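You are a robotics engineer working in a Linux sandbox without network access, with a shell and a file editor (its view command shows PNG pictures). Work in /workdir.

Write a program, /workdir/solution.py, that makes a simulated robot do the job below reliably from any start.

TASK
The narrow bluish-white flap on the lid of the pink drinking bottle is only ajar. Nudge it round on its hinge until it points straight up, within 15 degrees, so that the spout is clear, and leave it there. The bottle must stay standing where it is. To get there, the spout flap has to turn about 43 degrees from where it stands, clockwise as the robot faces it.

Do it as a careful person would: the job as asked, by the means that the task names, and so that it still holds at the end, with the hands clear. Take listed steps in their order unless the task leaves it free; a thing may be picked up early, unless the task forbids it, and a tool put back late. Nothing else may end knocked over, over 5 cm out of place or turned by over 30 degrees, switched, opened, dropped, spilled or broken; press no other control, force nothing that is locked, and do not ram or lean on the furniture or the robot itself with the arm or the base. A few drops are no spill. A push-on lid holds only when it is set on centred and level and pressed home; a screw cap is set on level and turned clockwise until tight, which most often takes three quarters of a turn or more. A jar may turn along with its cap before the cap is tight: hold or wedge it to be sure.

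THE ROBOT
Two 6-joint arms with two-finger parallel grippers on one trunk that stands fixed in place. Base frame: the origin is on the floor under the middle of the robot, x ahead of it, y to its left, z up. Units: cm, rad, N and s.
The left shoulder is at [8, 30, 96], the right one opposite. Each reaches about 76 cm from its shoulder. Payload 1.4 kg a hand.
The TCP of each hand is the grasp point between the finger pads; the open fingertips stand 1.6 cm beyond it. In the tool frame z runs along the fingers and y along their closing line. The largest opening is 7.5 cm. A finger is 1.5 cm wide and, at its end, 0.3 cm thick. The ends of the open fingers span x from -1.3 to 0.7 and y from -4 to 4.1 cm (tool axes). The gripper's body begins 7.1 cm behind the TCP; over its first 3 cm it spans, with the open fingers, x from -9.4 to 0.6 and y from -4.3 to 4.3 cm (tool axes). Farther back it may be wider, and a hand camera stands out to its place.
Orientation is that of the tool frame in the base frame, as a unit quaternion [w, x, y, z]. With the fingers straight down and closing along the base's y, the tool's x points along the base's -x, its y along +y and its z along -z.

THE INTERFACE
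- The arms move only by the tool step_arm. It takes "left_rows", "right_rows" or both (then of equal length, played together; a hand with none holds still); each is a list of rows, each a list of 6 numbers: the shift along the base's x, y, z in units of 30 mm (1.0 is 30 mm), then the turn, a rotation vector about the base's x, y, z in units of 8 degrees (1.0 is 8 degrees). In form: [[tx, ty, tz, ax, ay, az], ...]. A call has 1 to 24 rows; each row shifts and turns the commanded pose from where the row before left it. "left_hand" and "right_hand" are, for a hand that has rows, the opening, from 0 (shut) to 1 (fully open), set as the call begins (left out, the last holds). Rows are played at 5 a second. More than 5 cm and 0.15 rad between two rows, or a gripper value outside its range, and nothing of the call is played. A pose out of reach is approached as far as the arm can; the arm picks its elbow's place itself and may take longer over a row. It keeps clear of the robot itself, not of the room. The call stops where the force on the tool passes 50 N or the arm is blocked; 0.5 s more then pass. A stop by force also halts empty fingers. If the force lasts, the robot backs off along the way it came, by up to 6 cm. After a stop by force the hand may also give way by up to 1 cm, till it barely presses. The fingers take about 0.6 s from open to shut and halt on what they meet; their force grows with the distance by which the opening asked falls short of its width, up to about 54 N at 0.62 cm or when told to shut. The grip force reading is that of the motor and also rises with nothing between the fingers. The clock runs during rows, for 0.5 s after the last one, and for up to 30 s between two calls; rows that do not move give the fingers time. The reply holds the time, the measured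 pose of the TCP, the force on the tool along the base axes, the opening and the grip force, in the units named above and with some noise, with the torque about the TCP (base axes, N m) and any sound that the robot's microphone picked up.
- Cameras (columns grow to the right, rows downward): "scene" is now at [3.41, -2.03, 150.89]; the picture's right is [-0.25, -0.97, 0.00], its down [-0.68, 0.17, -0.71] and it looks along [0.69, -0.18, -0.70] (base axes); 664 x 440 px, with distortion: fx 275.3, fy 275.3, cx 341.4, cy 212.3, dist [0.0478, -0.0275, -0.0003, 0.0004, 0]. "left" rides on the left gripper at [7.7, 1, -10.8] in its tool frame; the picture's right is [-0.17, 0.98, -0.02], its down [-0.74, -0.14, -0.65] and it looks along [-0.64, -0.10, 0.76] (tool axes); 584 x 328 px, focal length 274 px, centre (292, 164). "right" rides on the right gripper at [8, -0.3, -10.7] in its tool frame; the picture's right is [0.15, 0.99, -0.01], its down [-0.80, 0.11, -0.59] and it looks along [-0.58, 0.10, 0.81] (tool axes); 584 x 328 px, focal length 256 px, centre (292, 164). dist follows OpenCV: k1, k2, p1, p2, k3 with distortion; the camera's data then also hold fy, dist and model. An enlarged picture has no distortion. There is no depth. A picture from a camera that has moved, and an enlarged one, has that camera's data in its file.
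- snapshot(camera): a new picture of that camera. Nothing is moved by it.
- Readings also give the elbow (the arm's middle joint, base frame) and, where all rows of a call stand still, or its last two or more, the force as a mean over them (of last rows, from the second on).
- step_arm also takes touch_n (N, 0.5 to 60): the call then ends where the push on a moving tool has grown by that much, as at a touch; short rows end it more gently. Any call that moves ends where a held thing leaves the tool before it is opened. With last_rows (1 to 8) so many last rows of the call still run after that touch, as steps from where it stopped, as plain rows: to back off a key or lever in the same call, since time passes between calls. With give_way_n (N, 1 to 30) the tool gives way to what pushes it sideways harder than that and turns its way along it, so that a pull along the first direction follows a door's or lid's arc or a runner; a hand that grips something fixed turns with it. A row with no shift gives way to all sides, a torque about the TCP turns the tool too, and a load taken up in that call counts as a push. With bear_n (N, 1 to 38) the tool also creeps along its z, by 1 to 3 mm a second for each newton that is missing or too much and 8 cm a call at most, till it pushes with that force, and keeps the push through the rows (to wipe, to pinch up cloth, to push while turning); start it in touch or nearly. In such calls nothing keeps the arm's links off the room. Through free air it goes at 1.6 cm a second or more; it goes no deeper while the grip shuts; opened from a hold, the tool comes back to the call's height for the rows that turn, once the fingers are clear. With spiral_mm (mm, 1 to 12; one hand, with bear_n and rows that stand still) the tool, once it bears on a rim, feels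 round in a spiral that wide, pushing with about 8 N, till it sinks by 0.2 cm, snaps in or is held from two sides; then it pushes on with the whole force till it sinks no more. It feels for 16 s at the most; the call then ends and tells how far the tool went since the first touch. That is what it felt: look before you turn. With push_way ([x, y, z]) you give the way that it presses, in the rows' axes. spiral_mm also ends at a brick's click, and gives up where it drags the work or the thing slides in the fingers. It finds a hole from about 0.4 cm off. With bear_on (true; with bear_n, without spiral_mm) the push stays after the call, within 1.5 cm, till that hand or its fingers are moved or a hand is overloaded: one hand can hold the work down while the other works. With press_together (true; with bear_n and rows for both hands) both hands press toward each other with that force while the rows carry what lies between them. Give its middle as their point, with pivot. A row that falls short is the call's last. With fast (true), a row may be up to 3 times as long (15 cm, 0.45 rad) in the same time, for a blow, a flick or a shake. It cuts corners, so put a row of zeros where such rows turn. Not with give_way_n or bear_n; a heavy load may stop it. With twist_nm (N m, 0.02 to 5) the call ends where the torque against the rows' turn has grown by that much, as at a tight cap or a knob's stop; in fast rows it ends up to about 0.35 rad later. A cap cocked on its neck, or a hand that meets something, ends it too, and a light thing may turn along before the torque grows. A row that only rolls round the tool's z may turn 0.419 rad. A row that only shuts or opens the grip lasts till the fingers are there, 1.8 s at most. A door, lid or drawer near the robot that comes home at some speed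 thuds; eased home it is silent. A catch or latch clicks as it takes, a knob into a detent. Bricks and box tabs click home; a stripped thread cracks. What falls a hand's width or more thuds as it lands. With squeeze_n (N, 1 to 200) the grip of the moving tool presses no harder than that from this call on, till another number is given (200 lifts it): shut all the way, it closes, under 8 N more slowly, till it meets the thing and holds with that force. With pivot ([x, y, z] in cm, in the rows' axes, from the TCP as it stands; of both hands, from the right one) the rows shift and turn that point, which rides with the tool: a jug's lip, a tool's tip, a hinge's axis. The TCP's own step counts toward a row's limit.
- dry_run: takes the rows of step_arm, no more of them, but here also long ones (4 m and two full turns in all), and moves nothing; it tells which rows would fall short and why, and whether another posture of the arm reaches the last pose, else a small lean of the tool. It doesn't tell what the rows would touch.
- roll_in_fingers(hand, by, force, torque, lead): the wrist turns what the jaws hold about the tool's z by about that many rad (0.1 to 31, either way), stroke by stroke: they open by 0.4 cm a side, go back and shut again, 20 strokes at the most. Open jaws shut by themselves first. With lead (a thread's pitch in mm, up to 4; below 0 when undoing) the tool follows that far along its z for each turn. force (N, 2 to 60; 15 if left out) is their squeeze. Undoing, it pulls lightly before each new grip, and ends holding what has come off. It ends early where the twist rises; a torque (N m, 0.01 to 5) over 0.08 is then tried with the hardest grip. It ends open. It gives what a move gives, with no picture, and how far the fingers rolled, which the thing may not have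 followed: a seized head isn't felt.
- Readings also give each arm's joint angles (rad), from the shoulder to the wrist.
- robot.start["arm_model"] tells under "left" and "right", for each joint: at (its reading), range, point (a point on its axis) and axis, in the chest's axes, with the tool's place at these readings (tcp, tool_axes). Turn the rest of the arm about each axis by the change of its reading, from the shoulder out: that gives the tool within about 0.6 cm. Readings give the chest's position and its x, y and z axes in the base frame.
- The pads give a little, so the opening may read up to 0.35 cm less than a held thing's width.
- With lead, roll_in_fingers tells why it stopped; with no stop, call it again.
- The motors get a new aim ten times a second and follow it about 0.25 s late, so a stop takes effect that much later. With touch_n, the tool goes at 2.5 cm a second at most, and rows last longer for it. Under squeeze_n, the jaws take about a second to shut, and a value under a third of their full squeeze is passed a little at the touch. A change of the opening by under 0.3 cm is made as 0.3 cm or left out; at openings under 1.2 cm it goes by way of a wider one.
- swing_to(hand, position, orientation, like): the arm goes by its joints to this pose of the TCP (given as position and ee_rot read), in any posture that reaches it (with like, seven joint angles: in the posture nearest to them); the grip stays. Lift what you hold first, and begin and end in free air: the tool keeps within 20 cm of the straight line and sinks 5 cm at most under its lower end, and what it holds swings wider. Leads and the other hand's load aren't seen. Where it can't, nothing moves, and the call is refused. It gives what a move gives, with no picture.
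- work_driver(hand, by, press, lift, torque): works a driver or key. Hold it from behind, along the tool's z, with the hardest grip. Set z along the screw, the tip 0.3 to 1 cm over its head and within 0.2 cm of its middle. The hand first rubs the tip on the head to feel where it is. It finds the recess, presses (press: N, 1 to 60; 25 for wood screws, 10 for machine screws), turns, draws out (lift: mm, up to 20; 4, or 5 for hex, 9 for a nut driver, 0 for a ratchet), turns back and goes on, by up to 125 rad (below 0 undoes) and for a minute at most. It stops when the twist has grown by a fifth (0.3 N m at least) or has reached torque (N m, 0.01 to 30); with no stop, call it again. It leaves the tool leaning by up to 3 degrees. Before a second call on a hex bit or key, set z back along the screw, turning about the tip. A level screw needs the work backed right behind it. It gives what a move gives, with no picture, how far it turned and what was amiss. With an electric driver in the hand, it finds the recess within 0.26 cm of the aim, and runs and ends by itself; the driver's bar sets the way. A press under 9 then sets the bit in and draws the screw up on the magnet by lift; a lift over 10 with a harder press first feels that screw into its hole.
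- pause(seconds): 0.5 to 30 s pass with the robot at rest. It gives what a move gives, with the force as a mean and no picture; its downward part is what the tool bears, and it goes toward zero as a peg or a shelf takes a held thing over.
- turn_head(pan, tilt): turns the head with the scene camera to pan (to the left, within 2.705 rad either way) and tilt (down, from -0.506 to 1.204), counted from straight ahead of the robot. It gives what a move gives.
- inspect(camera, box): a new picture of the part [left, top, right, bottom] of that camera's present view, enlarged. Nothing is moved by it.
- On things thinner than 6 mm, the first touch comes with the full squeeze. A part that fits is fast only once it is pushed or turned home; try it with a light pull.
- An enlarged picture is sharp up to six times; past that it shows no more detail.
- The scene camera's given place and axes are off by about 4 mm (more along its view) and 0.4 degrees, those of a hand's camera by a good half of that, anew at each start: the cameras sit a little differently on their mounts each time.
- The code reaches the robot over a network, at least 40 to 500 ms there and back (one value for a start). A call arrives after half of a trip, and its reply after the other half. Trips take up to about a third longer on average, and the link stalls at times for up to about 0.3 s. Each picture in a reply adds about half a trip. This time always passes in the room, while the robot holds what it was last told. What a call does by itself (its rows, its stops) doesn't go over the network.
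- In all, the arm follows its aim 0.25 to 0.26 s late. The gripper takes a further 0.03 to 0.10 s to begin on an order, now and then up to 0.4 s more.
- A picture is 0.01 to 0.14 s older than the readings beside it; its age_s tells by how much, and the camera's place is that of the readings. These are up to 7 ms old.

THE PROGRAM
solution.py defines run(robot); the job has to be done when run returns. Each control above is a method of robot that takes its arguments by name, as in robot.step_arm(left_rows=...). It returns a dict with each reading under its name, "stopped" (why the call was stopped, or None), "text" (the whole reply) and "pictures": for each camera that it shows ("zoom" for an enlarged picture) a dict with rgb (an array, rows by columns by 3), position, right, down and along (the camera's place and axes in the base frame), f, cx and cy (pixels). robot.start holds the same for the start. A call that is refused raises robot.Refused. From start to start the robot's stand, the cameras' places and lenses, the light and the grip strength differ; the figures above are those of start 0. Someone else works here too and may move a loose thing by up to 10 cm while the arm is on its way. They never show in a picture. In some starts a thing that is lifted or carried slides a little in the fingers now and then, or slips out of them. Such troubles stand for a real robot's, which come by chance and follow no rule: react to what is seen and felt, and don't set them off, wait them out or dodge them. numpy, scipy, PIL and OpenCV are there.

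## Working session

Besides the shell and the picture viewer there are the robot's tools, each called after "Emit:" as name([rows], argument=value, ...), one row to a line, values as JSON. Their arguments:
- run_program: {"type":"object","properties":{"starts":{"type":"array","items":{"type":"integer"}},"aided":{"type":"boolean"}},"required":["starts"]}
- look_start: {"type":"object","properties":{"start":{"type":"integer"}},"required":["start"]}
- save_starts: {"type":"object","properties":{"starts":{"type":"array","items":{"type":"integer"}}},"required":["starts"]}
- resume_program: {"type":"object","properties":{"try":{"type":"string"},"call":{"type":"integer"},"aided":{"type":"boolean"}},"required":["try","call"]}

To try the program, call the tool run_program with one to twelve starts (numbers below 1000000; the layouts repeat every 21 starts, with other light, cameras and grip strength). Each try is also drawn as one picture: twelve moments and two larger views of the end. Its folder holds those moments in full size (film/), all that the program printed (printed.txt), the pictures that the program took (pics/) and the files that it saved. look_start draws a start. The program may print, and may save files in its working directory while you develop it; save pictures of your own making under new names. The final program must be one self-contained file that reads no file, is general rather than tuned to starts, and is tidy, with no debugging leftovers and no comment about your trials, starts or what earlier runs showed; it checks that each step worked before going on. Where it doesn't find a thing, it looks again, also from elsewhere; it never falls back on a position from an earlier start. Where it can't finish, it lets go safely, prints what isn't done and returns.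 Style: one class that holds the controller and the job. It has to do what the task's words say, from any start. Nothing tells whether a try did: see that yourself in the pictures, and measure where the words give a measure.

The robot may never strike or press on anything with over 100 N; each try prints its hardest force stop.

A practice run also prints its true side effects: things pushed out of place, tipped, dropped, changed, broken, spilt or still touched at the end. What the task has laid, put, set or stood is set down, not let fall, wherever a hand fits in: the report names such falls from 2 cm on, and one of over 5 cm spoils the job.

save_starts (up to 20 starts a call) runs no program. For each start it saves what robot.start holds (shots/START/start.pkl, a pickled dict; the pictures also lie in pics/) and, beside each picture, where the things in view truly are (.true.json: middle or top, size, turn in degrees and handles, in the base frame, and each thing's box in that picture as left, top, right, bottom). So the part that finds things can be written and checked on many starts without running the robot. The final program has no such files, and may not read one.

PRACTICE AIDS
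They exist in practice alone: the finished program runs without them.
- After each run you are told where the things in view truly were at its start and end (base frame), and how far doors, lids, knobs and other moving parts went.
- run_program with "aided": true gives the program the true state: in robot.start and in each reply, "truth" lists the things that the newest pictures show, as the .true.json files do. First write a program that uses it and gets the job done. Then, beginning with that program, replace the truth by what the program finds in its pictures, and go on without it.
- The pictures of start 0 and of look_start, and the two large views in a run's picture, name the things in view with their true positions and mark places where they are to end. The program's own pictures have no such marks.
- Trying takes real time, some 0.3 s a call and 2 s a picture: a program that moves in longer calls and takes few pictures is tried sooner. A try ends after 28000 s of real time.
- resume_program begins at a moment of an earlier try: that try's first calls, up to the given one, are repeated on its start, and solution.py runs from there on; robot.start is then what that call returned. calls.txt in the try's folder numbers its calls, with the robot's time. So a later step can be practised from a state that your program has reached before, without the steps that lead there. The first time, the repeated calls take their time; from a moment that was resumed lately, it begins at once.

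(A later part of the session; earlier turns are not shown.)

View /workdir/runs/004_start0/pics/002_zoom.png

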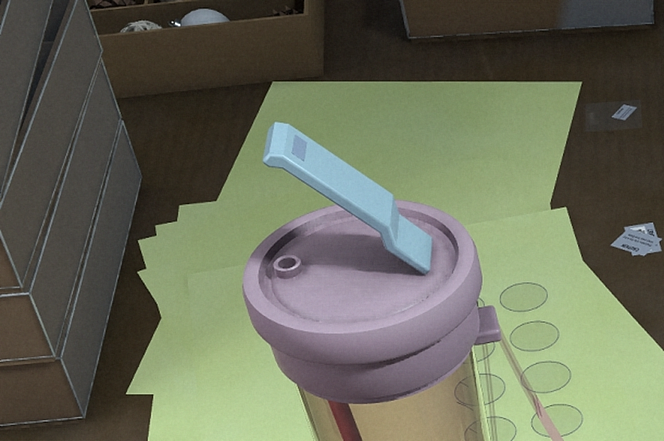

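View /workdir/runs/004_start0/pics/003_zoom.png

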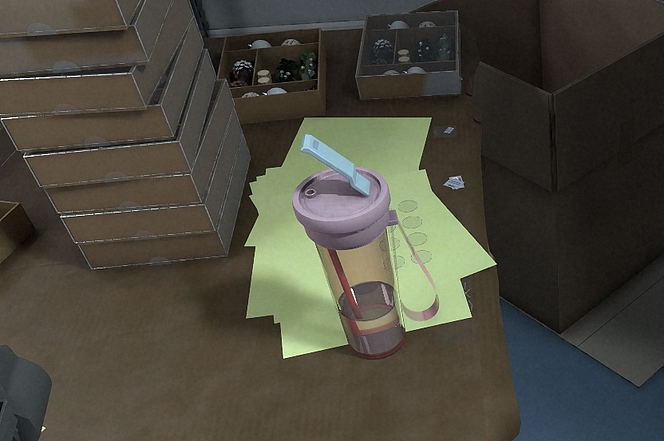

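View /workdir/runs/004_start0/film.png

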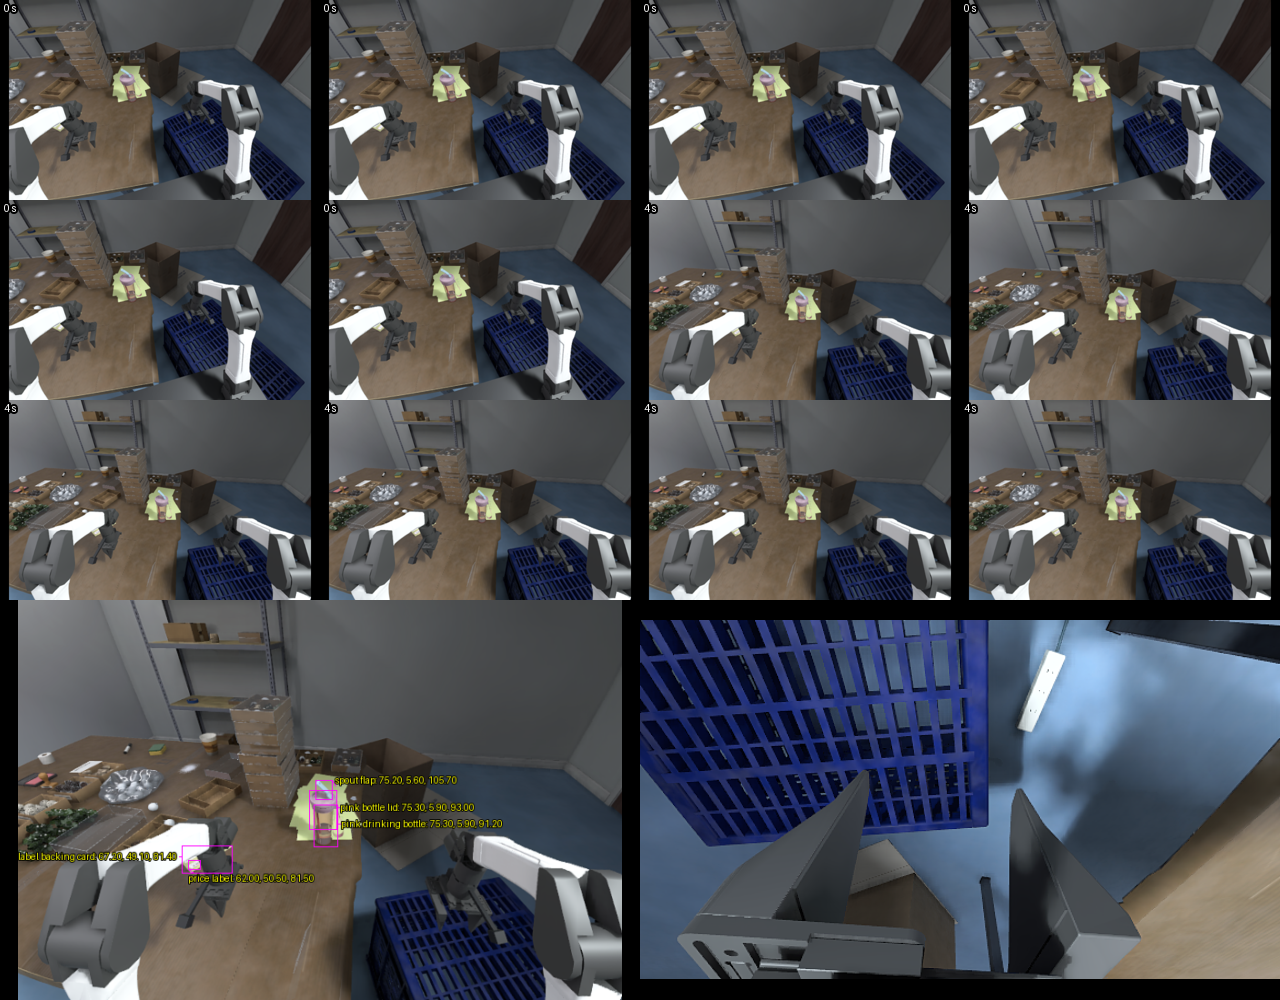

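```bash
cd /workdir; cat > solution.py <<'EOF'
import numpy as np, pickle
from scipy.spatial.transform import Rotation as Rot
UP=np.array([0,0,1.])
class X:
    def __init__(s,robot):
        s.r=robot; s.st=robot.start; s.log=[]
        s.f=[t for t in s.st['truth'] if t['name']=='spout flap'][0]
        s.piv=np.array(s.f['pivot']); ax=np.array(s.f['axis']); ax[2]=0; s.ax=ax/np.linalg.norm(ax); s.u=np.cross(UP,s.ax)
        s.L=np.linalg.norm(np.array(s.f['handles'][0])-s.piv)
        c=s.piv+s.u*2.5
        s.h='left' if c[1]>0 else 'right'
        s.sh=np.array([6,30 if s.h=='left' else -30,96.])
        s.cp,s.cR=s.pose()
    def pose(s):
        q=s.st[s.h+'_ee_rot']
        return np.array(s.st[s.h+'_position']),Rot.from_quat([*q[1:],q[0]])
    def go(s,pts,R=None,step=2.0,**k):
        rows=[]
        for p in pts:
            R1=R if R is not None else s.cR
            rv=(R1*s.cR.inv()).as_rotvec(); d=p-s.cp
            n=int(max(1,np.ceil(np.linalg.norm(d)/step),np.ceil(np.linalg.norm(rv)/0.1)))
            rows+=[[*(d/n/3),*(np.degrees(rv)/n/8)]]*n
            s.cp=p.copy(); s.cR=R1
        rows=[[float(v) for v in r] for r in rows]
        for i in range(0,len(rows),24):
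            s.st=s.r.step_arm(**{s.h+'_rows':rows[i:i+24]},**{(s.h+'_hand' if a=='hand' else a):b for a,b in k.items()})
        p,R=s.pose()
        print('t',s.st['t'],'cmd',s.cp.round(2),'err',(p-s.cp).round(2),np.degrees((R*s.cR.inv()).as_rotvec()).round(1),'F',s.st[s.h+'_contact_force'],s.st['stopped'],s.st[s.h+'_joint angles'],s.st[s.h+'_gripper_width'])
    def look(s,tag,hand=True):
        p=s.cam; d=s.piv+s.u*2.5+UP*2-p['position']
        cx=p['cx']+p['f']*d@p['right']/(d@p['along']); cy=p['cy']+p['f']*d@p['down']/(d@p['along'])
        r=s.r.inspect(camera='scene',box=[int(cx-66),int(cy-44),int(cx+66),int(cy+44)])
        e=dict(tag=tag,scene=r['pictures']['zoom'],truth=r['truth'],st={k:v for k,v in s.st.items() if k!='pictures'},h=s.h)
        if hand: e['hand']=s.r.snapshot(camera=s.h)['pictures'][s.h]
        s.log.append(e)
        print('   ',tag,[(t['now'],t['pivot'],t['axis']) for t in r['truth'] if t['name']=='spout flap'])
    def run(s):
        c=s.piv+s.u*2.5
        s.r.turn_head(pan=float(np.arctan2(c[1],c[0])),tilt=0.65)
        s.cam=s.r.snapshot(camera='scene')['pictures']['scene']
        a=c-s.sh; a[2]=0; a/=np.linalg.norm(a)
        def ori(pitch):
            z=a*np.cos(pitch)+UP*np.sin(pitch); y=np.cross(UP,a); return Rot.from_matrix(np.c_[np.cross(y,z),y,z])
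        s.go([s.cp+UP*10])
        s.go([c-a*25+UP*2],ori(-0.4)); s.look('far')
        s.go([c-a*14+UP*1],ori(-0.3)); s.look('mid')
        s.go([c-a*8+UP*2],ori(-0.15)); s.look('near')
        s.go([c-a*8+UP*2],ori(-0.15),hand=0.0); s.look('near closed')
        def pt(th,r,off):
            th=np.radians(th)
            return s.piv+r*(s.u*np.cos(th)+UP*np.sin(th))+off*(s.u*np.sin(th)-UP*np.cos(th))
        th0=s.f['now']; r=s.L*0.9
        p0=pt(th0,r,2.2)
        s.go([p0-a*7],ori(0.0)); s.look('pre')
        b=s.cp-s.pose()[0]
        s.go([p0+b],step=1.0); s.look('in')
        b=s.cp-s.pose()[0]
        for th in np.linspace(th0,90,5):
            s.go([pt(th,r,0.5)+b],step=0.3); s.look('push%d'%th)
        s.go([s.cp+s.u*2],step=0.5); s.look('off')
        s.go([s.cp-a*12]); s.look('out')
        pickle.dump(s.log,open('log.pkl','wb'))
def run(robot): X(robot).run()
EOF
```

```text
(no output)
```

Emit:
run_program(starts=[0], aided=true)

```text
start 0: the program ran to its end; ended at 35 s after 42 calls; force stops 0; side effects: none; picture: runs/005_start0/film.png
truly, at the start (base frame, cm): spout flap middle [75.2, 5.6, 105.7], turned to 47.3 degrees (shut 0.0, open 130.0); price label middle [62.0, 50.5, 81.5], turned -37.0 degrees; label backing card middle [67.2, 49.1, 81.4], turned -37.0 degrees; caution label middle [64.5, 53.7, 81.5], turned -37.0 degrees; pink drinking bottle middle [75.3, 5.9, 91.2], turned -6.0 degrees; pink bottle lid middle [75.3, 5.9, 93.0], turned -6.0 degrees
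truly, at the end (base frame, cm): spout flap middle [74.9, 2.9, 106.5], turned to 87.8 degrees (shut 0.0, open 130.0); pink bottle lid middle [75.3, 5.9, 93.0], turned -6.0 degrees; pink drinking bottle middle [75.3, 5.9, 91.2], turned -6.0 degrees; pink wrist strap middle [75.6, 0.7, 90.6], its own corners [[74.7, 1.0, 98.1], [76.3, 1.1, 98.1], [76.3, 1.6, 97.9], [74.7, 1.6, 97.9]], 18% lying open; round clear sticker middle [88.6, 2.9, 81.6], turned -6.0 degrees; round clear sticker middle [88.8, -0.6, 81.6], turned -6.0 degrees; yellow sticker sheet middle [91.6, 6.7, 81.5], its own corners [[76.4, -5.3, 81.4], [108.3, -3.2, 81.8], [106.9, 18.6, 81.7], [74.9, 16.5, 81.4]], 100% lying open; round clear sticker middle [92.4, 3.1, 81.6], turned -6.0 degrees; round clear sticker middle [92.7, -0.4, 81.6], turned -6.0 degrees; bare yellow backing sheet middle [96.8, 5.8, 81.5], its own corners [[85.4, -9.9, 81.3], [115.5, 0.9, 81.5], [108.2, 21.5, 81.5], [78.0, 10.8, 81.4]], 100% lying open; round clear sticker middle [96.4, -0.2, 81.6], turned -6.0 degrees; bare yellow backing sheet middle [97.9, 7.8, 81.5], its own corners [[84.2, -6.0, 81.4], [115.7, 0.1, 81.5], [111.5, 21.6, 81.5], [80.1, 15.5, 81.4]], 100% lying open; bare yellow backing sheet middle [98.0, 8.2, 81.4], its own corners [[83.1, -4.2, 81.4], [115.0, -1.1, 81.4], [112.9, 20.7, 81.5], [81.0, 17.6, 81.4]], 100% lying open; bare yellow backing sheet middle [98.2, 9.2, 81.4], its own corners [[81.7, -1.0, 81.4], [113.7, -2.5, 81.4], [114.8, 19.3, 81.4], [82.8, 20.9, 81.4]], 100% lying open
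truly, parts that move: spout flap turns from 0 (shut) to 130 (open) degrees: 47.3 at the start, 47.3 to 87.8 on the way, 87.8 at the end
2 cmd [ 62.04  10.32 103.5 ] err [-0.11  0.13 -0.19] [-0.   0.5  0.3] F [-5.1, 2.8, -1.4] None [0.337, 0.429, 0.0, 1.588, -0.138, 1.574, 0.003] 7.5
    mid [(47.3, [75.0, 3.2, 102.5], [0.99, -0.1, 0.01])]
t 11.3 cmd [ 67.7    8.34 104.5 ] err [-0.25  0.2   0.07] [-0.   0.1  0.2] F [-3.3, 1.6, 1.7] None [0.337, 0.616, 0.0, 1.393, -0.288, 1.573, 0.002] 7.5
    near [(47.3, [75.0, 3.2, 102.5], [0.99, -0.1, 0.01])]
t 13.2 cmd [ 67.7    8.34 104.5 ] err [-0.22  0.17  0.12] [-0.1  0.1  0.1] F [-3.8, 2.2, 0.3] None [0.337, 0.618, 0.0, 1.391, -0.288, 1.571, 0.002] 0.0
    near closed [(47.3, [75.0, 3.2, 102.5], [0.99, -0.1, 0.01])]
t 14.9 cmd [ 69.02  11.67 105.95] err [-0.03 -0.02  0.59] [-0.1 -0.5 -0. ] F [1.3, -0.7, 1.3] None [0.265, 0.618, 0.0, 1.466, -0.52, 1.497, 0.0] 0.0
    pre [(47.3, [75.0, 3.2, 102.5], [0.99, -0.1, 0.01])]
t 17.8 cmd [ 75.65   9.37 105.37] err [0.05 0.1  0.63] [-0.2 -0.6 -0.3] F [-13.8, 3.4, -2.7] None [0.271, 0.946, 0.0, 0.916, -0.304, 1.499, 0.0] 0.0
    in [(47.3, [75.0, 3.2, 102.5], [0.99, -0.1, 0.01])]
t 20.3 cmd [ 75.44   8.   106.47] err [0.09 0.13 0.57] [-0.2 -0.6 -0.1] F [-8.4, 3.0, -0.7] None [0.295, 0.96, 0.0, 0.85, -0.25, 1.525, 0.0] 0.0
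    push47 [(50.9, [75.0, 3.1, 102.5], [0.99, -0.11, 0.01])]
t 22.6 cmd [ 75.35   7.07 107.3 ] err [0.09 0.16 0.63] [-0.2 -0.6 -0.1] F [-1.5, 2.3, -0.9] None [0.309, 0.97, 0.0, 0.794, -0.204, 1.539, 0.0] 0.0
    push57 [(59.6, [75.0, 3.2, 102.5], [0.99, -0.1, 0.01])]
t 24.9 cmd [ 75.24   6.   107.95] err [0.03 0.19 0.81] [-0.3 -0.8 -0.2] F [-3.2, 1.6, 0.8] None [0.328, 0.988, 0.0, 0.733, -0.164, 1.559, 0.0] 0.0
    push68 [(68.5, [75.0, 3.2, 102.5], [0.99, -0.11, 0.01])]
t 27.3 cmd [ 75.12   4.82 108.38] err [0.1  0.18 0.75] [-0.4 -0.8 -0.3] F [-3.3, 1.3, -0.4] None [0.349, 1.021, 0.0, 0.654, -0.119, 1.578, 0.0] 0.0
    push79 [(78.0, [75.0, 3.2, 102.5], [0.99, -0.11, 0.01])]
t 29.6 cmd [ 75.     3.59 108.59] err [0.05 0.2  0.76] [-0.4 -0.8 -0.3] F [-7.2, 3.1, -1.5] None [0.368, 1.051, 0.0, 0.588, -0.082, 1.599, 0.002] 0.0
    push90 [(87.4, [75.0, 3.2, 102.5], [0.99, -0.11, 0.01])]
t 31.9 cmd [ 75.2    5.58 108.59] err [ 0.26 -0.4  -0.79] [ 0.2  0.6 -0.1] F [13.0, -5.4, 1.7] None [0.344, 1.04, 0.0, 0.648, -0.105, 1.576, 0.0] 0.0
    off [(87.8, [75.0, 3.2, 102.5], [0.99, -0.11, 0.01])]
t 34.4 cmd [ 63.88   9.56 108.59] err [ 0.3  -0.25 -0.74] [ 0.3  0.9 -0.2] F [6.5, -2.4, 0.7] None [0.342, 0.456, 0.0, 1.641, -0.508, 1.573, 0.0] 0.0
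    out [(87.8, [75.0, 3.2, 102.5], [0.99, -0.11, 0.01])]
```

```bash
cd /workdir; cat > mont.py <<'EOF'
import sys,pickle,numpy as np,cv2
from PIL import Image
def mont(ims,name,cols=3,scale=1.0,labels=None):
    h=max(i.shape[0] for i in ims); w=max(i.shape[1] for i in ims)
    rows=(len(ims)+cols-1)//cols
    W=np.zeros((rows*h,cols*w,3),np.uint8)
    for k,i in enumerate(ims):
        if i.ndim==2: i=np.dstack([i]*3)
        i=np.ascontiguousarray(i).copy()
        if labels: cv2.putText(i,str(labels[k]),(4,int(16/scale)),0,0.5/scale,(255,255,0),max(1,int(1/scale+.3)))
        W[(k//cols)*h:(k//cols)*h+i.shape[0],(k%cols)*w:(k%cols)*w+i.shape[1]]=i
    if scale!=1: W=cv2.resize(W,None,fx=scale,fy=scale,interpolation=cv2.INTER_AREA)
    Image.fromarray(W).save(name)
EOF
python3 -c "
from mont import *
L=pickle.load(open('runs/005_start0/log.pkl','rb'))
I=[0,1,2,3,4,5,6,10,12]
mont([L[i]['hand']['rgb'] for i in I],'a.png',3,0.9,[L[i]['tag'] for i in I])
I=[2,4,5,6,10,12]
mont([L[i]['scene']['rgb'] for i in I],'b.png',3,0.85,[L[i]['tag'] for i in I])
"
```

```text
(no output)
```

View /workdir/a.png

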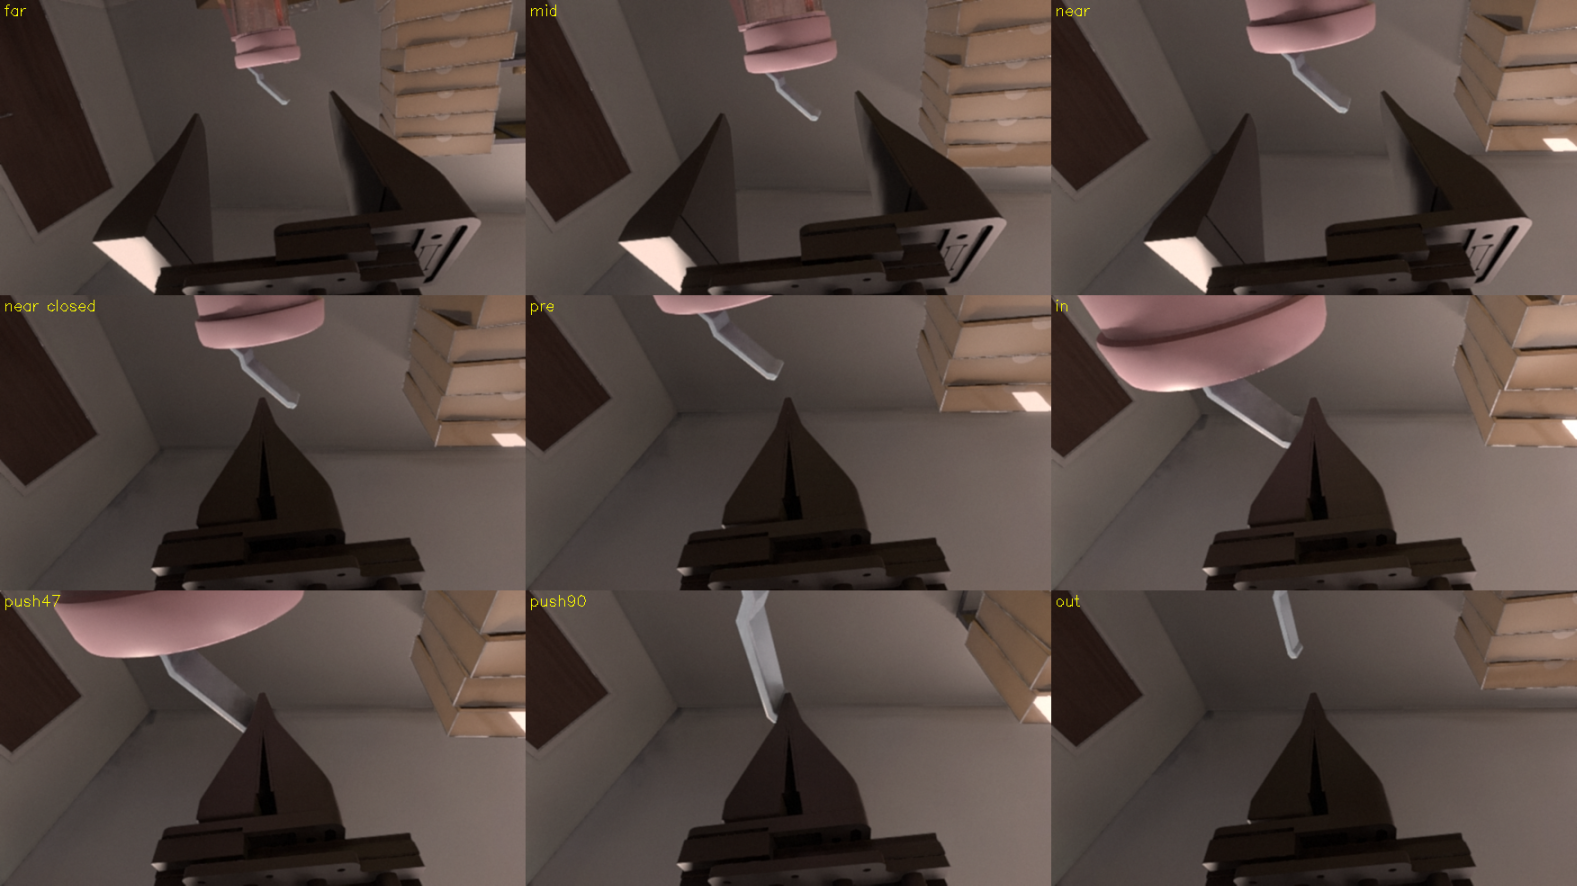

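View /workdir/b.png

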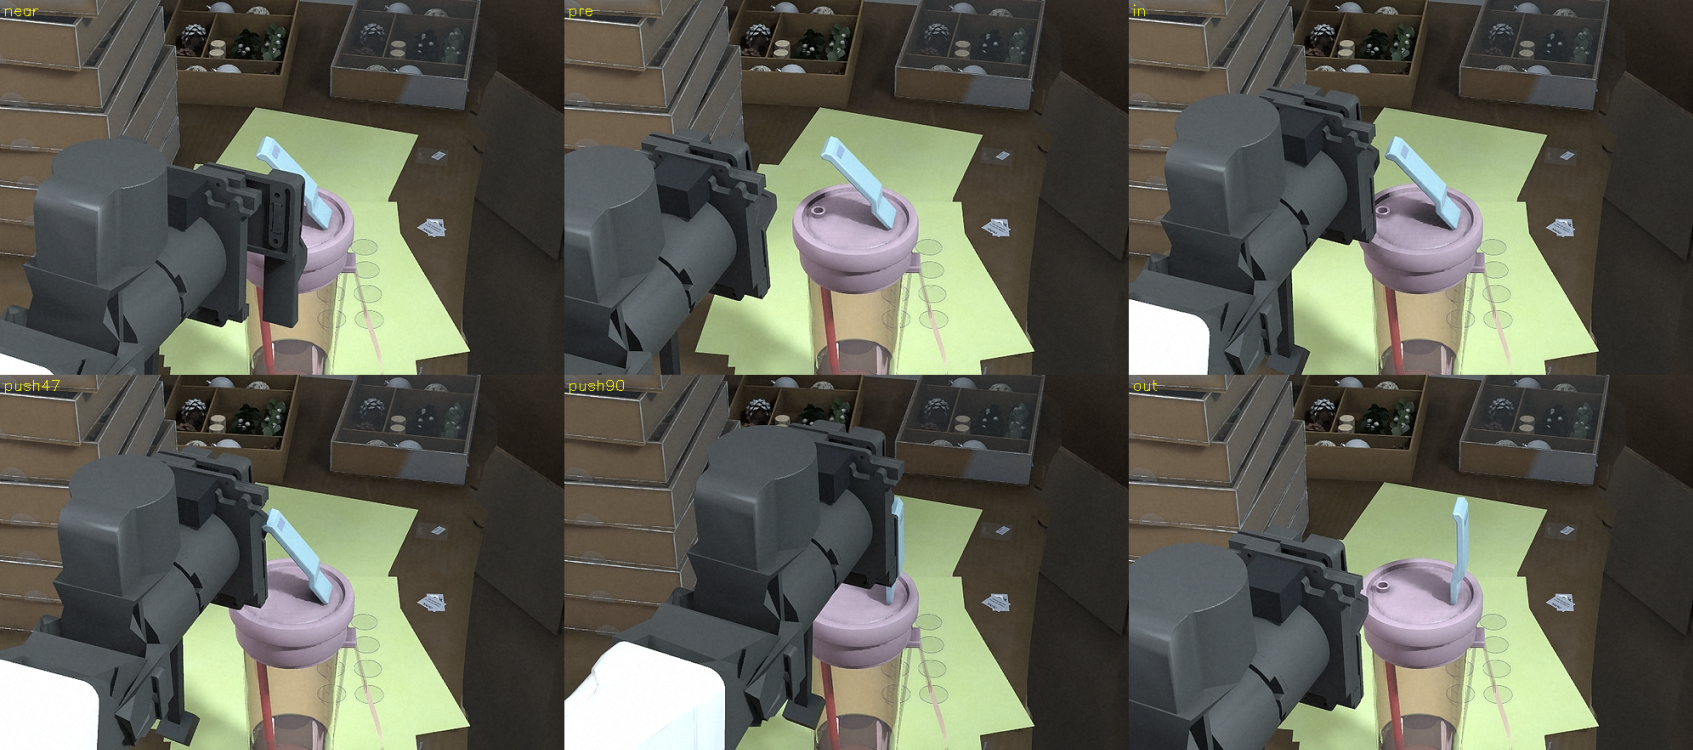

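```bash
cd /workdir; cp solution.py exp1.py; python3 - <<'EOF'
src=open('exp1.py').read()
i=src.index("        s.go([s.cp+UP*10])"); j=src.index("        pickle.dump")
body='''        def hz(tag,P,rad):
            p=s.r.snapshot(camera=s.h)['pictures'][s.h]; d=P-p['position']
            cx=p['cx']+p['f']*d@p['right']/(d@p['along']); cy=p['cy']+p['f']*d@p['down']/(d@p['along']); k=rad*p['f']/(d@p['along'])
            r=s.r.inspect(camera=s.h,box=[int(cx-k*1.3),int(max(0,cy-k)),int(cx+k*1.3),int(cy+k)])
            s.log.append(dict(tag=tag,pic=r['pictures']['zoom'],truth=r['truth'],st={k:v for k,v in s.st.items() if k!='pictures'}))
        def sz(tag,P,w):
            p=s.cam; d=P-p['position']
            cx=p['cx']+p['f']*d@p['right']/(d@p['along']); cy=p['cy']+p['f']*d@p['down']/(d@p['along'])
            r=s.r.inspect(camera='scene',box=[int(cx-w*1.5),int(cy-w),int(cx+w*1.5),int(cy+w)])
            s.log.append(dict(tag=tag,pic=r['pictures']['zoom'],truth=r['truth'],st={k:v for k,v in s.st.items() if k!='pictures'}))
        sz('lid',c+UP*1,22)
        s.go([s.cp+UP*15],hand=0.0)
        P=np.array([42,8,112.]); v=P-s.cam['position']; v/=np.linalg.norm(v)
        z=np.cross(v,UP); z/=np.linalg.norm(z)
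        s.go([np.array([50,25,110.])],ori(-0.3))
        s.go([P],Rot.from_matrix(np.c_[v,np.cross(z,v),z])); sz('top',P-z*3,45)
        s.go([P],Rot.from_matrix(np.c_[np.cross(v,z),v,z])); sz('side',P-z*3,45); sz('side',P-z*8,100)
        s.go([np.array([50,20,110.])],ori(-0.3))
        s.go([c-a*14+UP*5],ori(-0.6)); hz('h1',c+UP*1,7)
        a=s.ax
        s.go([c-a*14+UP*2.5],ori(-0.5)); hz('h2',c+UP*1,7);  hz('h2',c+UP*3,4.5); hz('h2',c-UP*2,4.5)
'''
open('solution.py','w').write(src[:i]+body+src[j:])
EOF
```

```text
(no output)
```

Emit:
run_program(starts=[0], aided=true)

```text
start 0: the program ran to its end; ended at 25 s after 21 calls; force stops 0; side effects: none; picture: runs/006_start0/film.png
truly, at the start (base frame, cm): spout flap middle [75.2, 5.6, 105.7], turned to 47.3 degrees (shut 0.0, open 130.0); price label middle [62.0, 50.5, 81.5], turned -37.0 degrees; label backing card middle [67.2, 49.1, 81.4], turned -37.0 degrees; caution label middle [64.5, 53.7, 81.5], turned -37.0 degrees; pink drinking bottle middle [75.3, 5.9, 91.2], turned -6.0 degrees; pink bottle lid middle [75.3, 5.9, 93.0], turned -6.0 degrees
truly, at the end (base frame, cm): spout flap middle [75.2, 5.6, 105.7], turned to 47.3 degrees (shut 0.0, open 130.0); pink bottle lid middle [75.3, 5.9, 93.0], turned -6.0 degrees; pink drinking bottle middle [75.3, 5.9, 91.2], turned -6.0 degrees; pink wrist strap middle [75.6, 0.7, 90.6], its own corners [[74.7, 1.0, 98.1], [76.3, 1.1, 98.2], [76.3, 1.6, 97.9], [74.7, 1.6, 97.9]], 18% lying open; yellow sticker sheet middle [91.6, 6.7, 81.5], its own corners [[76.4, -5.3, 81.4], [108.3, -3.2, 81.8], [106.9, 18.6, 81.7], [74.9, 16.5, 81.4]], 100% lying open; bare yellow backing sheet middle [96.8, 5.8, 81.5], its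 own corners [[85.4, -9.9, 81.3], [115.5, 0.9, 81.5], [108.2, 21.5, 81.5], [78.0, 10.8, 81.4]], 100% lying open
truly, parts that move: spout flap turns from 0 (shut) to 130 (open) degrees: 47.3 at the start, 47.3 to 47.3 on the way, 47.3 at the end
t 4.1 cmd [ 39.61  29.93 103.51] err [-0.12 -0.05 -2.9 ] [-0.1  0.2  0. ] F [-1.9, 0.9, -1.9] None [0.007, 0.443, 0.0, 1.178, 1.527, 1.576, -0.003] 0.0
t 7.6 cmd [ 50.  25. 110.] err [ 0.09 -0.08 -2.9 ] [-0.   0.3 -0.2] F [3.6, 0.0, 2.3] None [0.007, -0.138, 0.0, 2.089, -0.059, 1.255, -0.103] 0.0
t 11.1 cmd [ 42.   8. 112.] err [-0.19  0.35 -2.66] [-0.  -0.1  0.2] F [-4.4, 0.9, -2.2] None [0.197, -0.093, 0.0, 2.304, -0.642, 0.389, -0.764] 0.0
t 15.3 cmd [ 42.   8. 112.] err [-0.27  0.03 -2.74] [-0.2 -0.6  0.2] F [-7.4, -0.4, -1.2] None [0.141, 0.127, 0.0, 2.091, -0.663, 0.337, 0.806] 0.0
t 19.2 cmd [ 50.  20. 110.] err [ 0.1   0.04 -2.89] [-0.4  0.8  0.1] F [2.1, -0.1, -0.3] None [0.166, -0.119, 0.0, 2.072, -0.068, 1.403, -0.044] 0.0
t 21.5 cmd [ 62.04  10.32 107.5 ] err [-0.03  0.26 -2.24] [-0.3 -0.8 -0.4] F [-7.5, 4.0, -2.4] None [0.332, 0.599, 0.0, 1.037, 0.522, 1.559, -0.007] 0.0
t 23.4 cmd [ 61.32   7.09 105.  ] err [ 0.18  0.13 -2.98] [ 0.2  0.2 -0.2] F [5.2, -1.9, 2.5] None [0.463, 0.586, 0.0, 1.239, 0.278, 1.883, 0.175] 0.0
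```

```bash
cd /workdir; cat > grid.py <<'EOF'
from mont import *
from scipy.spatial.transform import Rotation as Rot
L=pickle.load(open('runs/006_start0/log.pkl','rb'))
def proj(p,P):
    d=np.asarray(P)-p['position']; z=d@p['along']
    return np.stack([p['cx']+p['f']*(d@p['right'])/z,p['cy']+p['f']*(d@p['down'])/z],-1)
def rect(p,O,e1,e2,r1,r2,k=60):
    a,b=np.meshgrid(np.arange(r1[0],r1[1],1/k),np.arange(r2[1],r2[0],-1/k))
    uv=proj(p,O+a[...,None]*e1+b[...,None]*e2).astype(np.float32)-0.5
    im=cv2.remap(p['rgb'],uv[...,0],uv[...,1],cv2.INTER_LINEAR)
    im=(255*(im/255.)**0.7).astype(np.uint8)
    for x in range(r1[0],r1[1]):
        for y in range(r2[0],r2[1]):
            cv2.circle(im,(int((x-r1[0])*k),int((r2[1]-y)*k)),2 if x and y else 3,(255,0,0) if x and y else (255,255,0),-1)
    return im
if __name__=='__main__':
  ims=[]
  for e in L[1:3]:
    q=e['st']['left_ee_rot']; R=Rot.from_quat([*q[1:],q[0]]).as_matrix(); O=np.array(e['st']['left_position'])
    ims.append(rect(e['pic'],O,R[:,2],R[:,1] if e['tag']=='top' else -R[:,0],(-10,4),(-5,7)))
  mont(ims,'a.png',2)
  mont([L[i]['pic']['rgb'] for i in (0,3,4,5,6,7)],'b.png',3,0.9)
EOF
python3 grid.py
```

```text
(no output)
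```

View /workdir/a.png

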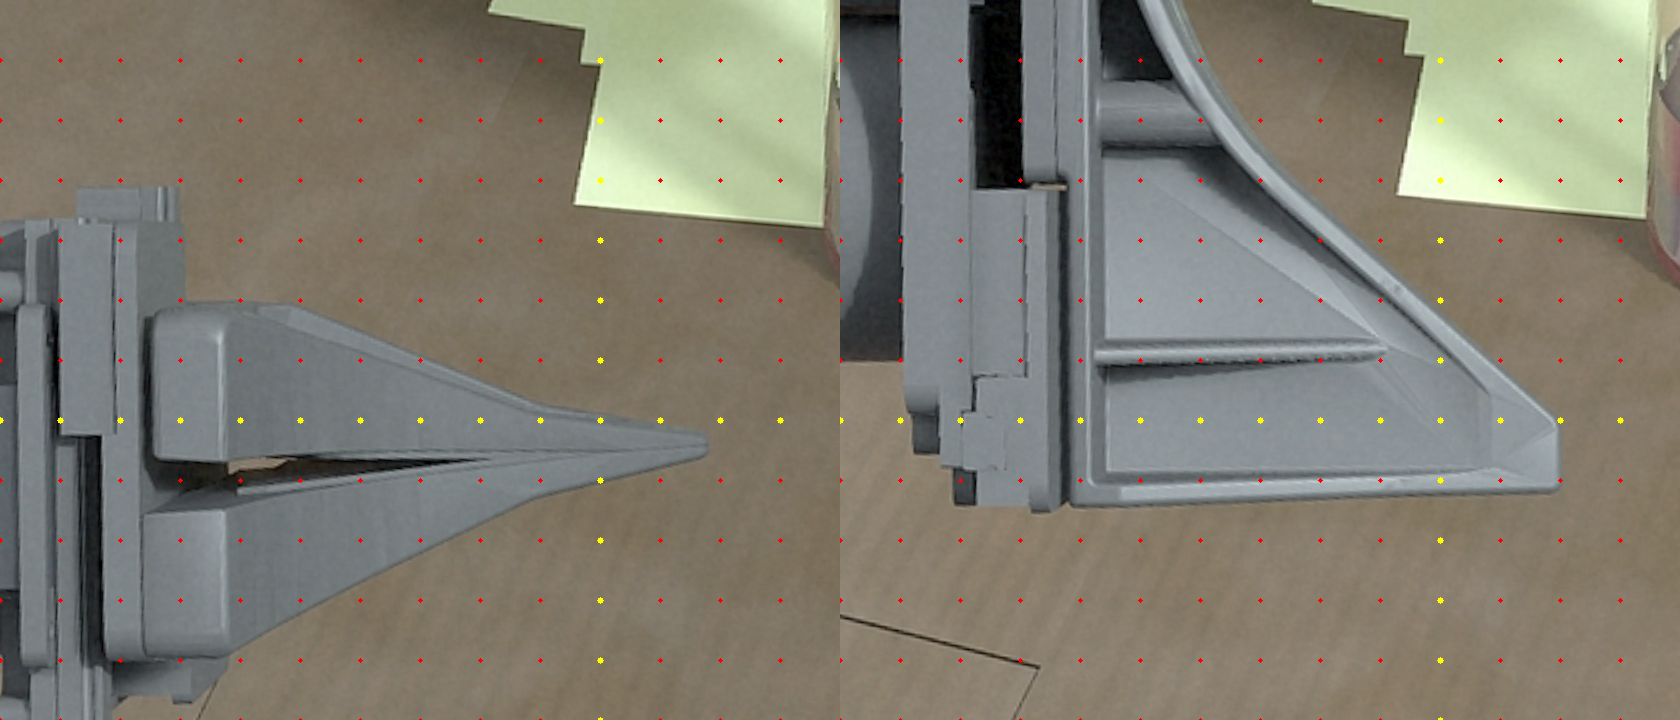

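View /workdir/b.png

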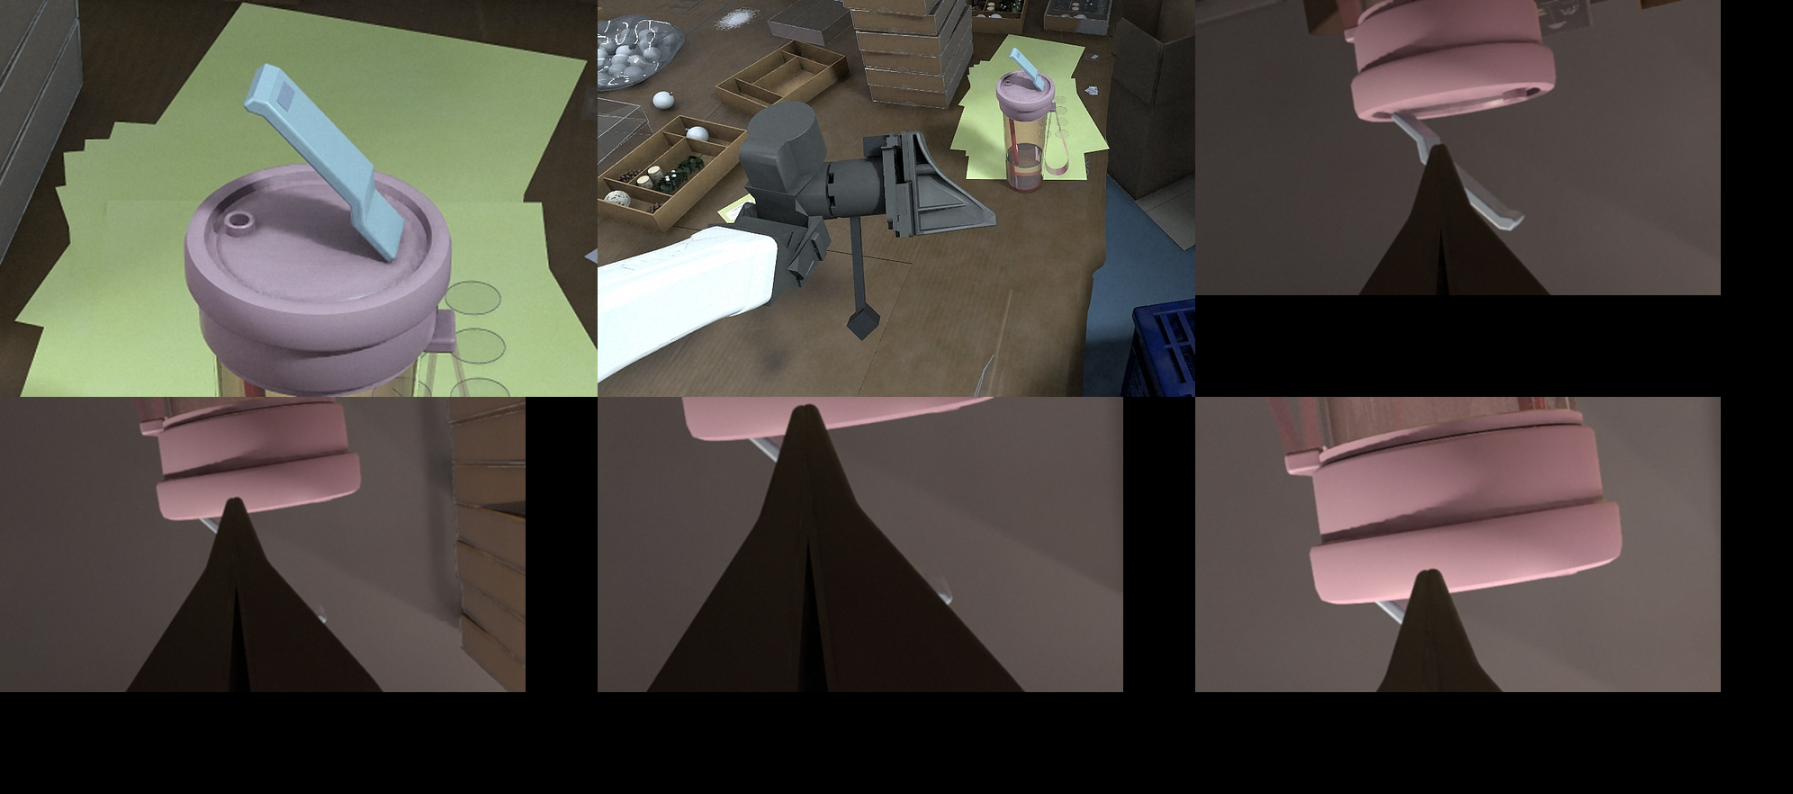

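```bash
cd /workdir; cat > solution.py <<'EOF'
import numpy as np, pickle
from scipy.spatial.transform import Rotation as Rot
UP=np.array([0,0,1.])
def unit(v): return v/np.linalg.norm(v)
def head(a): return np.array([np.cos(a),np.sin(a),0.])
class X:
    def __init__(s,robot):
        s.r=robot; s.st=robot.start; s.log=[]
        s.rng=np.random.default_rng(int(robot.start['pictures']['scene']['f']*10))
        s.f=[t for t in s.st['truth'] if t['name']=='spout flap'][0]
        s.piv=np.array(s.f['pivot']); ax=np.array(s.f['axis']); ax[2]=0; s.ax=ax/np.linalg.norm(ax); s.u=np.cross(UP,s.ax)
        s.sc=np.linalg.norm(np.array(s.f['handles'][0])-s.piv)/7.46
        s.c=s.piv+s.u*2.72*s.sc+UP*0.15
        s.sh={h:np.array([6,30 if h=='left' else -30,96.]) for h in('left','right')}
        s.mount={}
        for h in s.sh:
            p,R=s.pose(h); c=s.st['pictures'][h]
            s.mount[h]=dict(c,position=R.T@(c['position']-p),**{k:R.T@c[k] for k in('right','down','along')})
        z=np.arange(1.6,-6,-0.15); hw=np.interp(z,[-5.3,-1.3,1.6],[2.6,.75,.22]); top=-.45-.85*(1.6-z)
        s.cloud=np.concatenate([np.c_[.6+(top-.6)*t,hw*k,z] for t in np.linspace(0,1,12) for k in(-1,0,1)])
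    def pose(s,h):
        q=s.st[h+'_ee_rot']
        return np.array(s.st[h+'_position']),Rot.from_quat([*q[1:],q[0]]).as_matrix()
    def ori(s,yaw,pitch,roll=0):
        z=head(yaw)*np.cos(pitch)+UP*np.sin(pitch); y=np.cross(UP,head(yaw))
        return np.c_[np.cross(y,z),y,z]@Rot.from_rotvec([0,0,roll]).as_matrix()
    def go(s,goals,step=2.5,opening=None):
        D={}
        for h,(p,R) in goals.items():
            p0,R0=s.pose(h); D[h]=(p-p0,Rot.from_matrix(R@R0.T).as_rotvec())
        n=int(max(max(1,np.ceil(np.linalg.norm(d)/step),np.ceil(np.linalg.norm(rv)/0.12)) for d,rv in D.values()))
        for i in range(0,n,24):
            k={h+'_rows':[[float(v) for v in(*(d/n/3),*(np.degrees(rv)/n/8))]]*min(24,n-i) for h,(d,rv) in D.items()}
            if opening is not None: k.update({h+'_hand':opening for h in D})
            s.st=s.r.step_arm(**k)
        for h,(p1,R1) in goals.items():
            p,R=s.pose(h)
            s.txt.append(' '.join(map(str,('t',s.st['t'],h,'cmd',p1.round(2),'err',(p-p1).round(2),np.degrees(Rot.from_matrix(R@R1.T).as_rotvec()).round(1),'F',s.st[h+'_contact_force'],s.st['stopped'],s.st[h+'_joint angles']))))
    def zoom(s,tag,cam,P,rad):
        if cam=='scene': p=s.cam
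        else:
            o,R=s.pose(cam); m=s.mount[cam]; p=dict(m,position=o+R@m['position'],**{k:R@m[k] for k in('right','down','along')})
        d=P-p['position']; H,W=p['rgb'].shape[:2]
        cx=p['cx']+p['f']*d@p['right']/(d@p['along']); cy=p['cy']+p['f']*d@p['down']/(d@p['along']); k=min(rad*p['f']/(d@p['along']),H/2); kx=k*W/H
        cx=np.clip(cx,kx,W-kx); cy=np.clip(cy,k,H-k)
        r=s.r.inspect(camera=cam,box=[int(cx-kx),int(cy-k),int(cx+kx),int(cy+k)])
        s.keep(tag,cam,r['pictures']['zoom'],r)
    def keep(s,tag,cam,pic,r):
        s.log.append(dict(tag=tag,cam=cam,pic=pic,truth=r['truth'],st={k:v for k,v in s.st.items() if k!='pictures'}))
        s.txt.append('   '+tag+str([(t['now'],t['pivot'],t['axis']) for t in r['truth'] if t['name']=='spout flap']))
    def reach(s,h,p,R):
        W=p-16.6*R[:,2]-4.45*R[:,0]-s.sh[h]; a=unit(W*[1,1,0]); n=np.cross(UP,a)
        return np.linalg.norm(W-7.41*unit(R[:,2]-n*(n@R[:,2]))-2*a)
    def contact(s,R,th,r):
        th=np.radians(th); er=s.u*np.cos(th)+UP*np.sin(th); en=-s.u*np.sin(th)+UP*np.cos(th)
        p=er*r-R@[.6,0,.8]; q=(s.cloud@R.T+p)@np.c_[er,s.ax,en]
        ok=(abs(q[:,1])<.85*s.sc)&(q[:,0]<8*s.sc)
        return s.piv+p+en*(.25*s.sc-q[ok,2].max())
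    def run(s):
        s.txt=[]
        c=s.c
        s.go({h:(s.pose(h)[0]+UP*7,s.pose(h)[1]) for h in s.sh})
        s.go({h:(s.sh[h]+[32,0,5],s.ori(0,-.45)) for h in s.sh})
        r=s.r.snapshot(camera='scene'); s.keep('wide0','scene',r['pictures']['scene'],r)
        s.r.turn_head(pan=float(np.arctan2(c[1],c[0])),tilt=0.65)
        r=s.r.snapshot(camera='scene'); s.cam=r['pictures']['scene']; s.keep('wide','scene',s.cam,r)
        s.zoom('s0','scene',c+UP*1.5,10)
        th0=s.f['now']; rc=6.5*s.sc
        best=None
        for h in s.sh:
            az=np.arctan2(*(c-s.sh[h])[1::-1])
            for dy in np.radians(np.arange(-45,46,5)):
                for pi in np.radians(np.arange(-12,13,4)):
                    side=np.sign(np.cross(UP,head(az+dy))@s.u)
                    R=s.ori(az+dy,pi,-side*np.pi/2)
                    re=max(s.reach(h,s.contact(R,th0,rc)+s.u*1.6,R),s.reach(h,s.contact(R,90,rc),R))
                    sk=np.degrees(np.arcsin(head(az+dy)@s.u))
                    cost=(sk/25)**2+((np.degrees(pi)+12)/15)**2+(max(0,re-49.5)/.7)**2+(dy/1.0)**2
                    if best is None or cost<best[0]: best=(cost,h,R,az,sk,np.degrees(pi),re)
        _,h,R,az=best[:4]; print(h,np.round(best[4:],1))
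        cg=s.cam['position']+(c-s.cam['position'])*0.92/s.sc
        def far(c):
            Rf=s.ori(az,-.45); return (c-head(az)*34+UP*0-Rf@s.mount[h]['position'],Rf)
        s.go({h:far(cg)}); s.zoom('far',h,cg+UP,13)
        p0=s.contact(R,th0,rc)+s.u*1.6-UP*.6
        zz=unit(R[:,2]*[1,1,0])
        s.go({h:(p0-zz*13,R)},opening=0.0)
        s.go({h:(p0-zz*8,R)},step=1.2)
        r=s.r.snapshot(camera=h); s.keep('pre',h,r['pictures'][h],r)
        s.zoom('prez',h,c+UP,7.5)
        s.go({h:(p0-zz*4,R)},step=1.0)
        s.go({h:(p0,R)},step=1.0)
        r=s.r.snapshot(camera=h); s.keep('in',h,r['pictures'][h],r)
        s.zoom('sin','scene',c+UP*1.5,10)
        goal=s.rng.choice([90,90,90,70,80,100,110])
        for th in np.linspace(th0,goal,5):
            p=s.contact(R,th,rc); s.go({h:(p,R)},step=0.35)
        r=s.r.snapshot(camera=h); s.keep('pushed',h,r['pictures'][h],r)
        s.zoom('spushed','scene',c+UP*1.5,10)
        s.go({h:(p+s.u*1.8,R)},step=0.5)
        s.go({h:(p+s.u*1.8-zz*9,R)},step=1.5)
        r=s.r.snapshot(camera=h); s.keep('post',h,r['pictures'][h],r)
        s.go({h:far(c)},opening=1.0); s.zoom('far1',h,c+UP,13)
        s.zoom('s1','scene',c+UP*1.5,10)
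        print('goal',goal)
        s.r.inspect(camera='scene',box=[0,0,20,20])
        pickle.dump(s.log,open('log.pkl','wb')); open('log.txt','w').write('\n'.join(s.txt))
def run(robot): X(robot).run()
EOF
cp solution.py exp2.py
```

```text
(no output)
```

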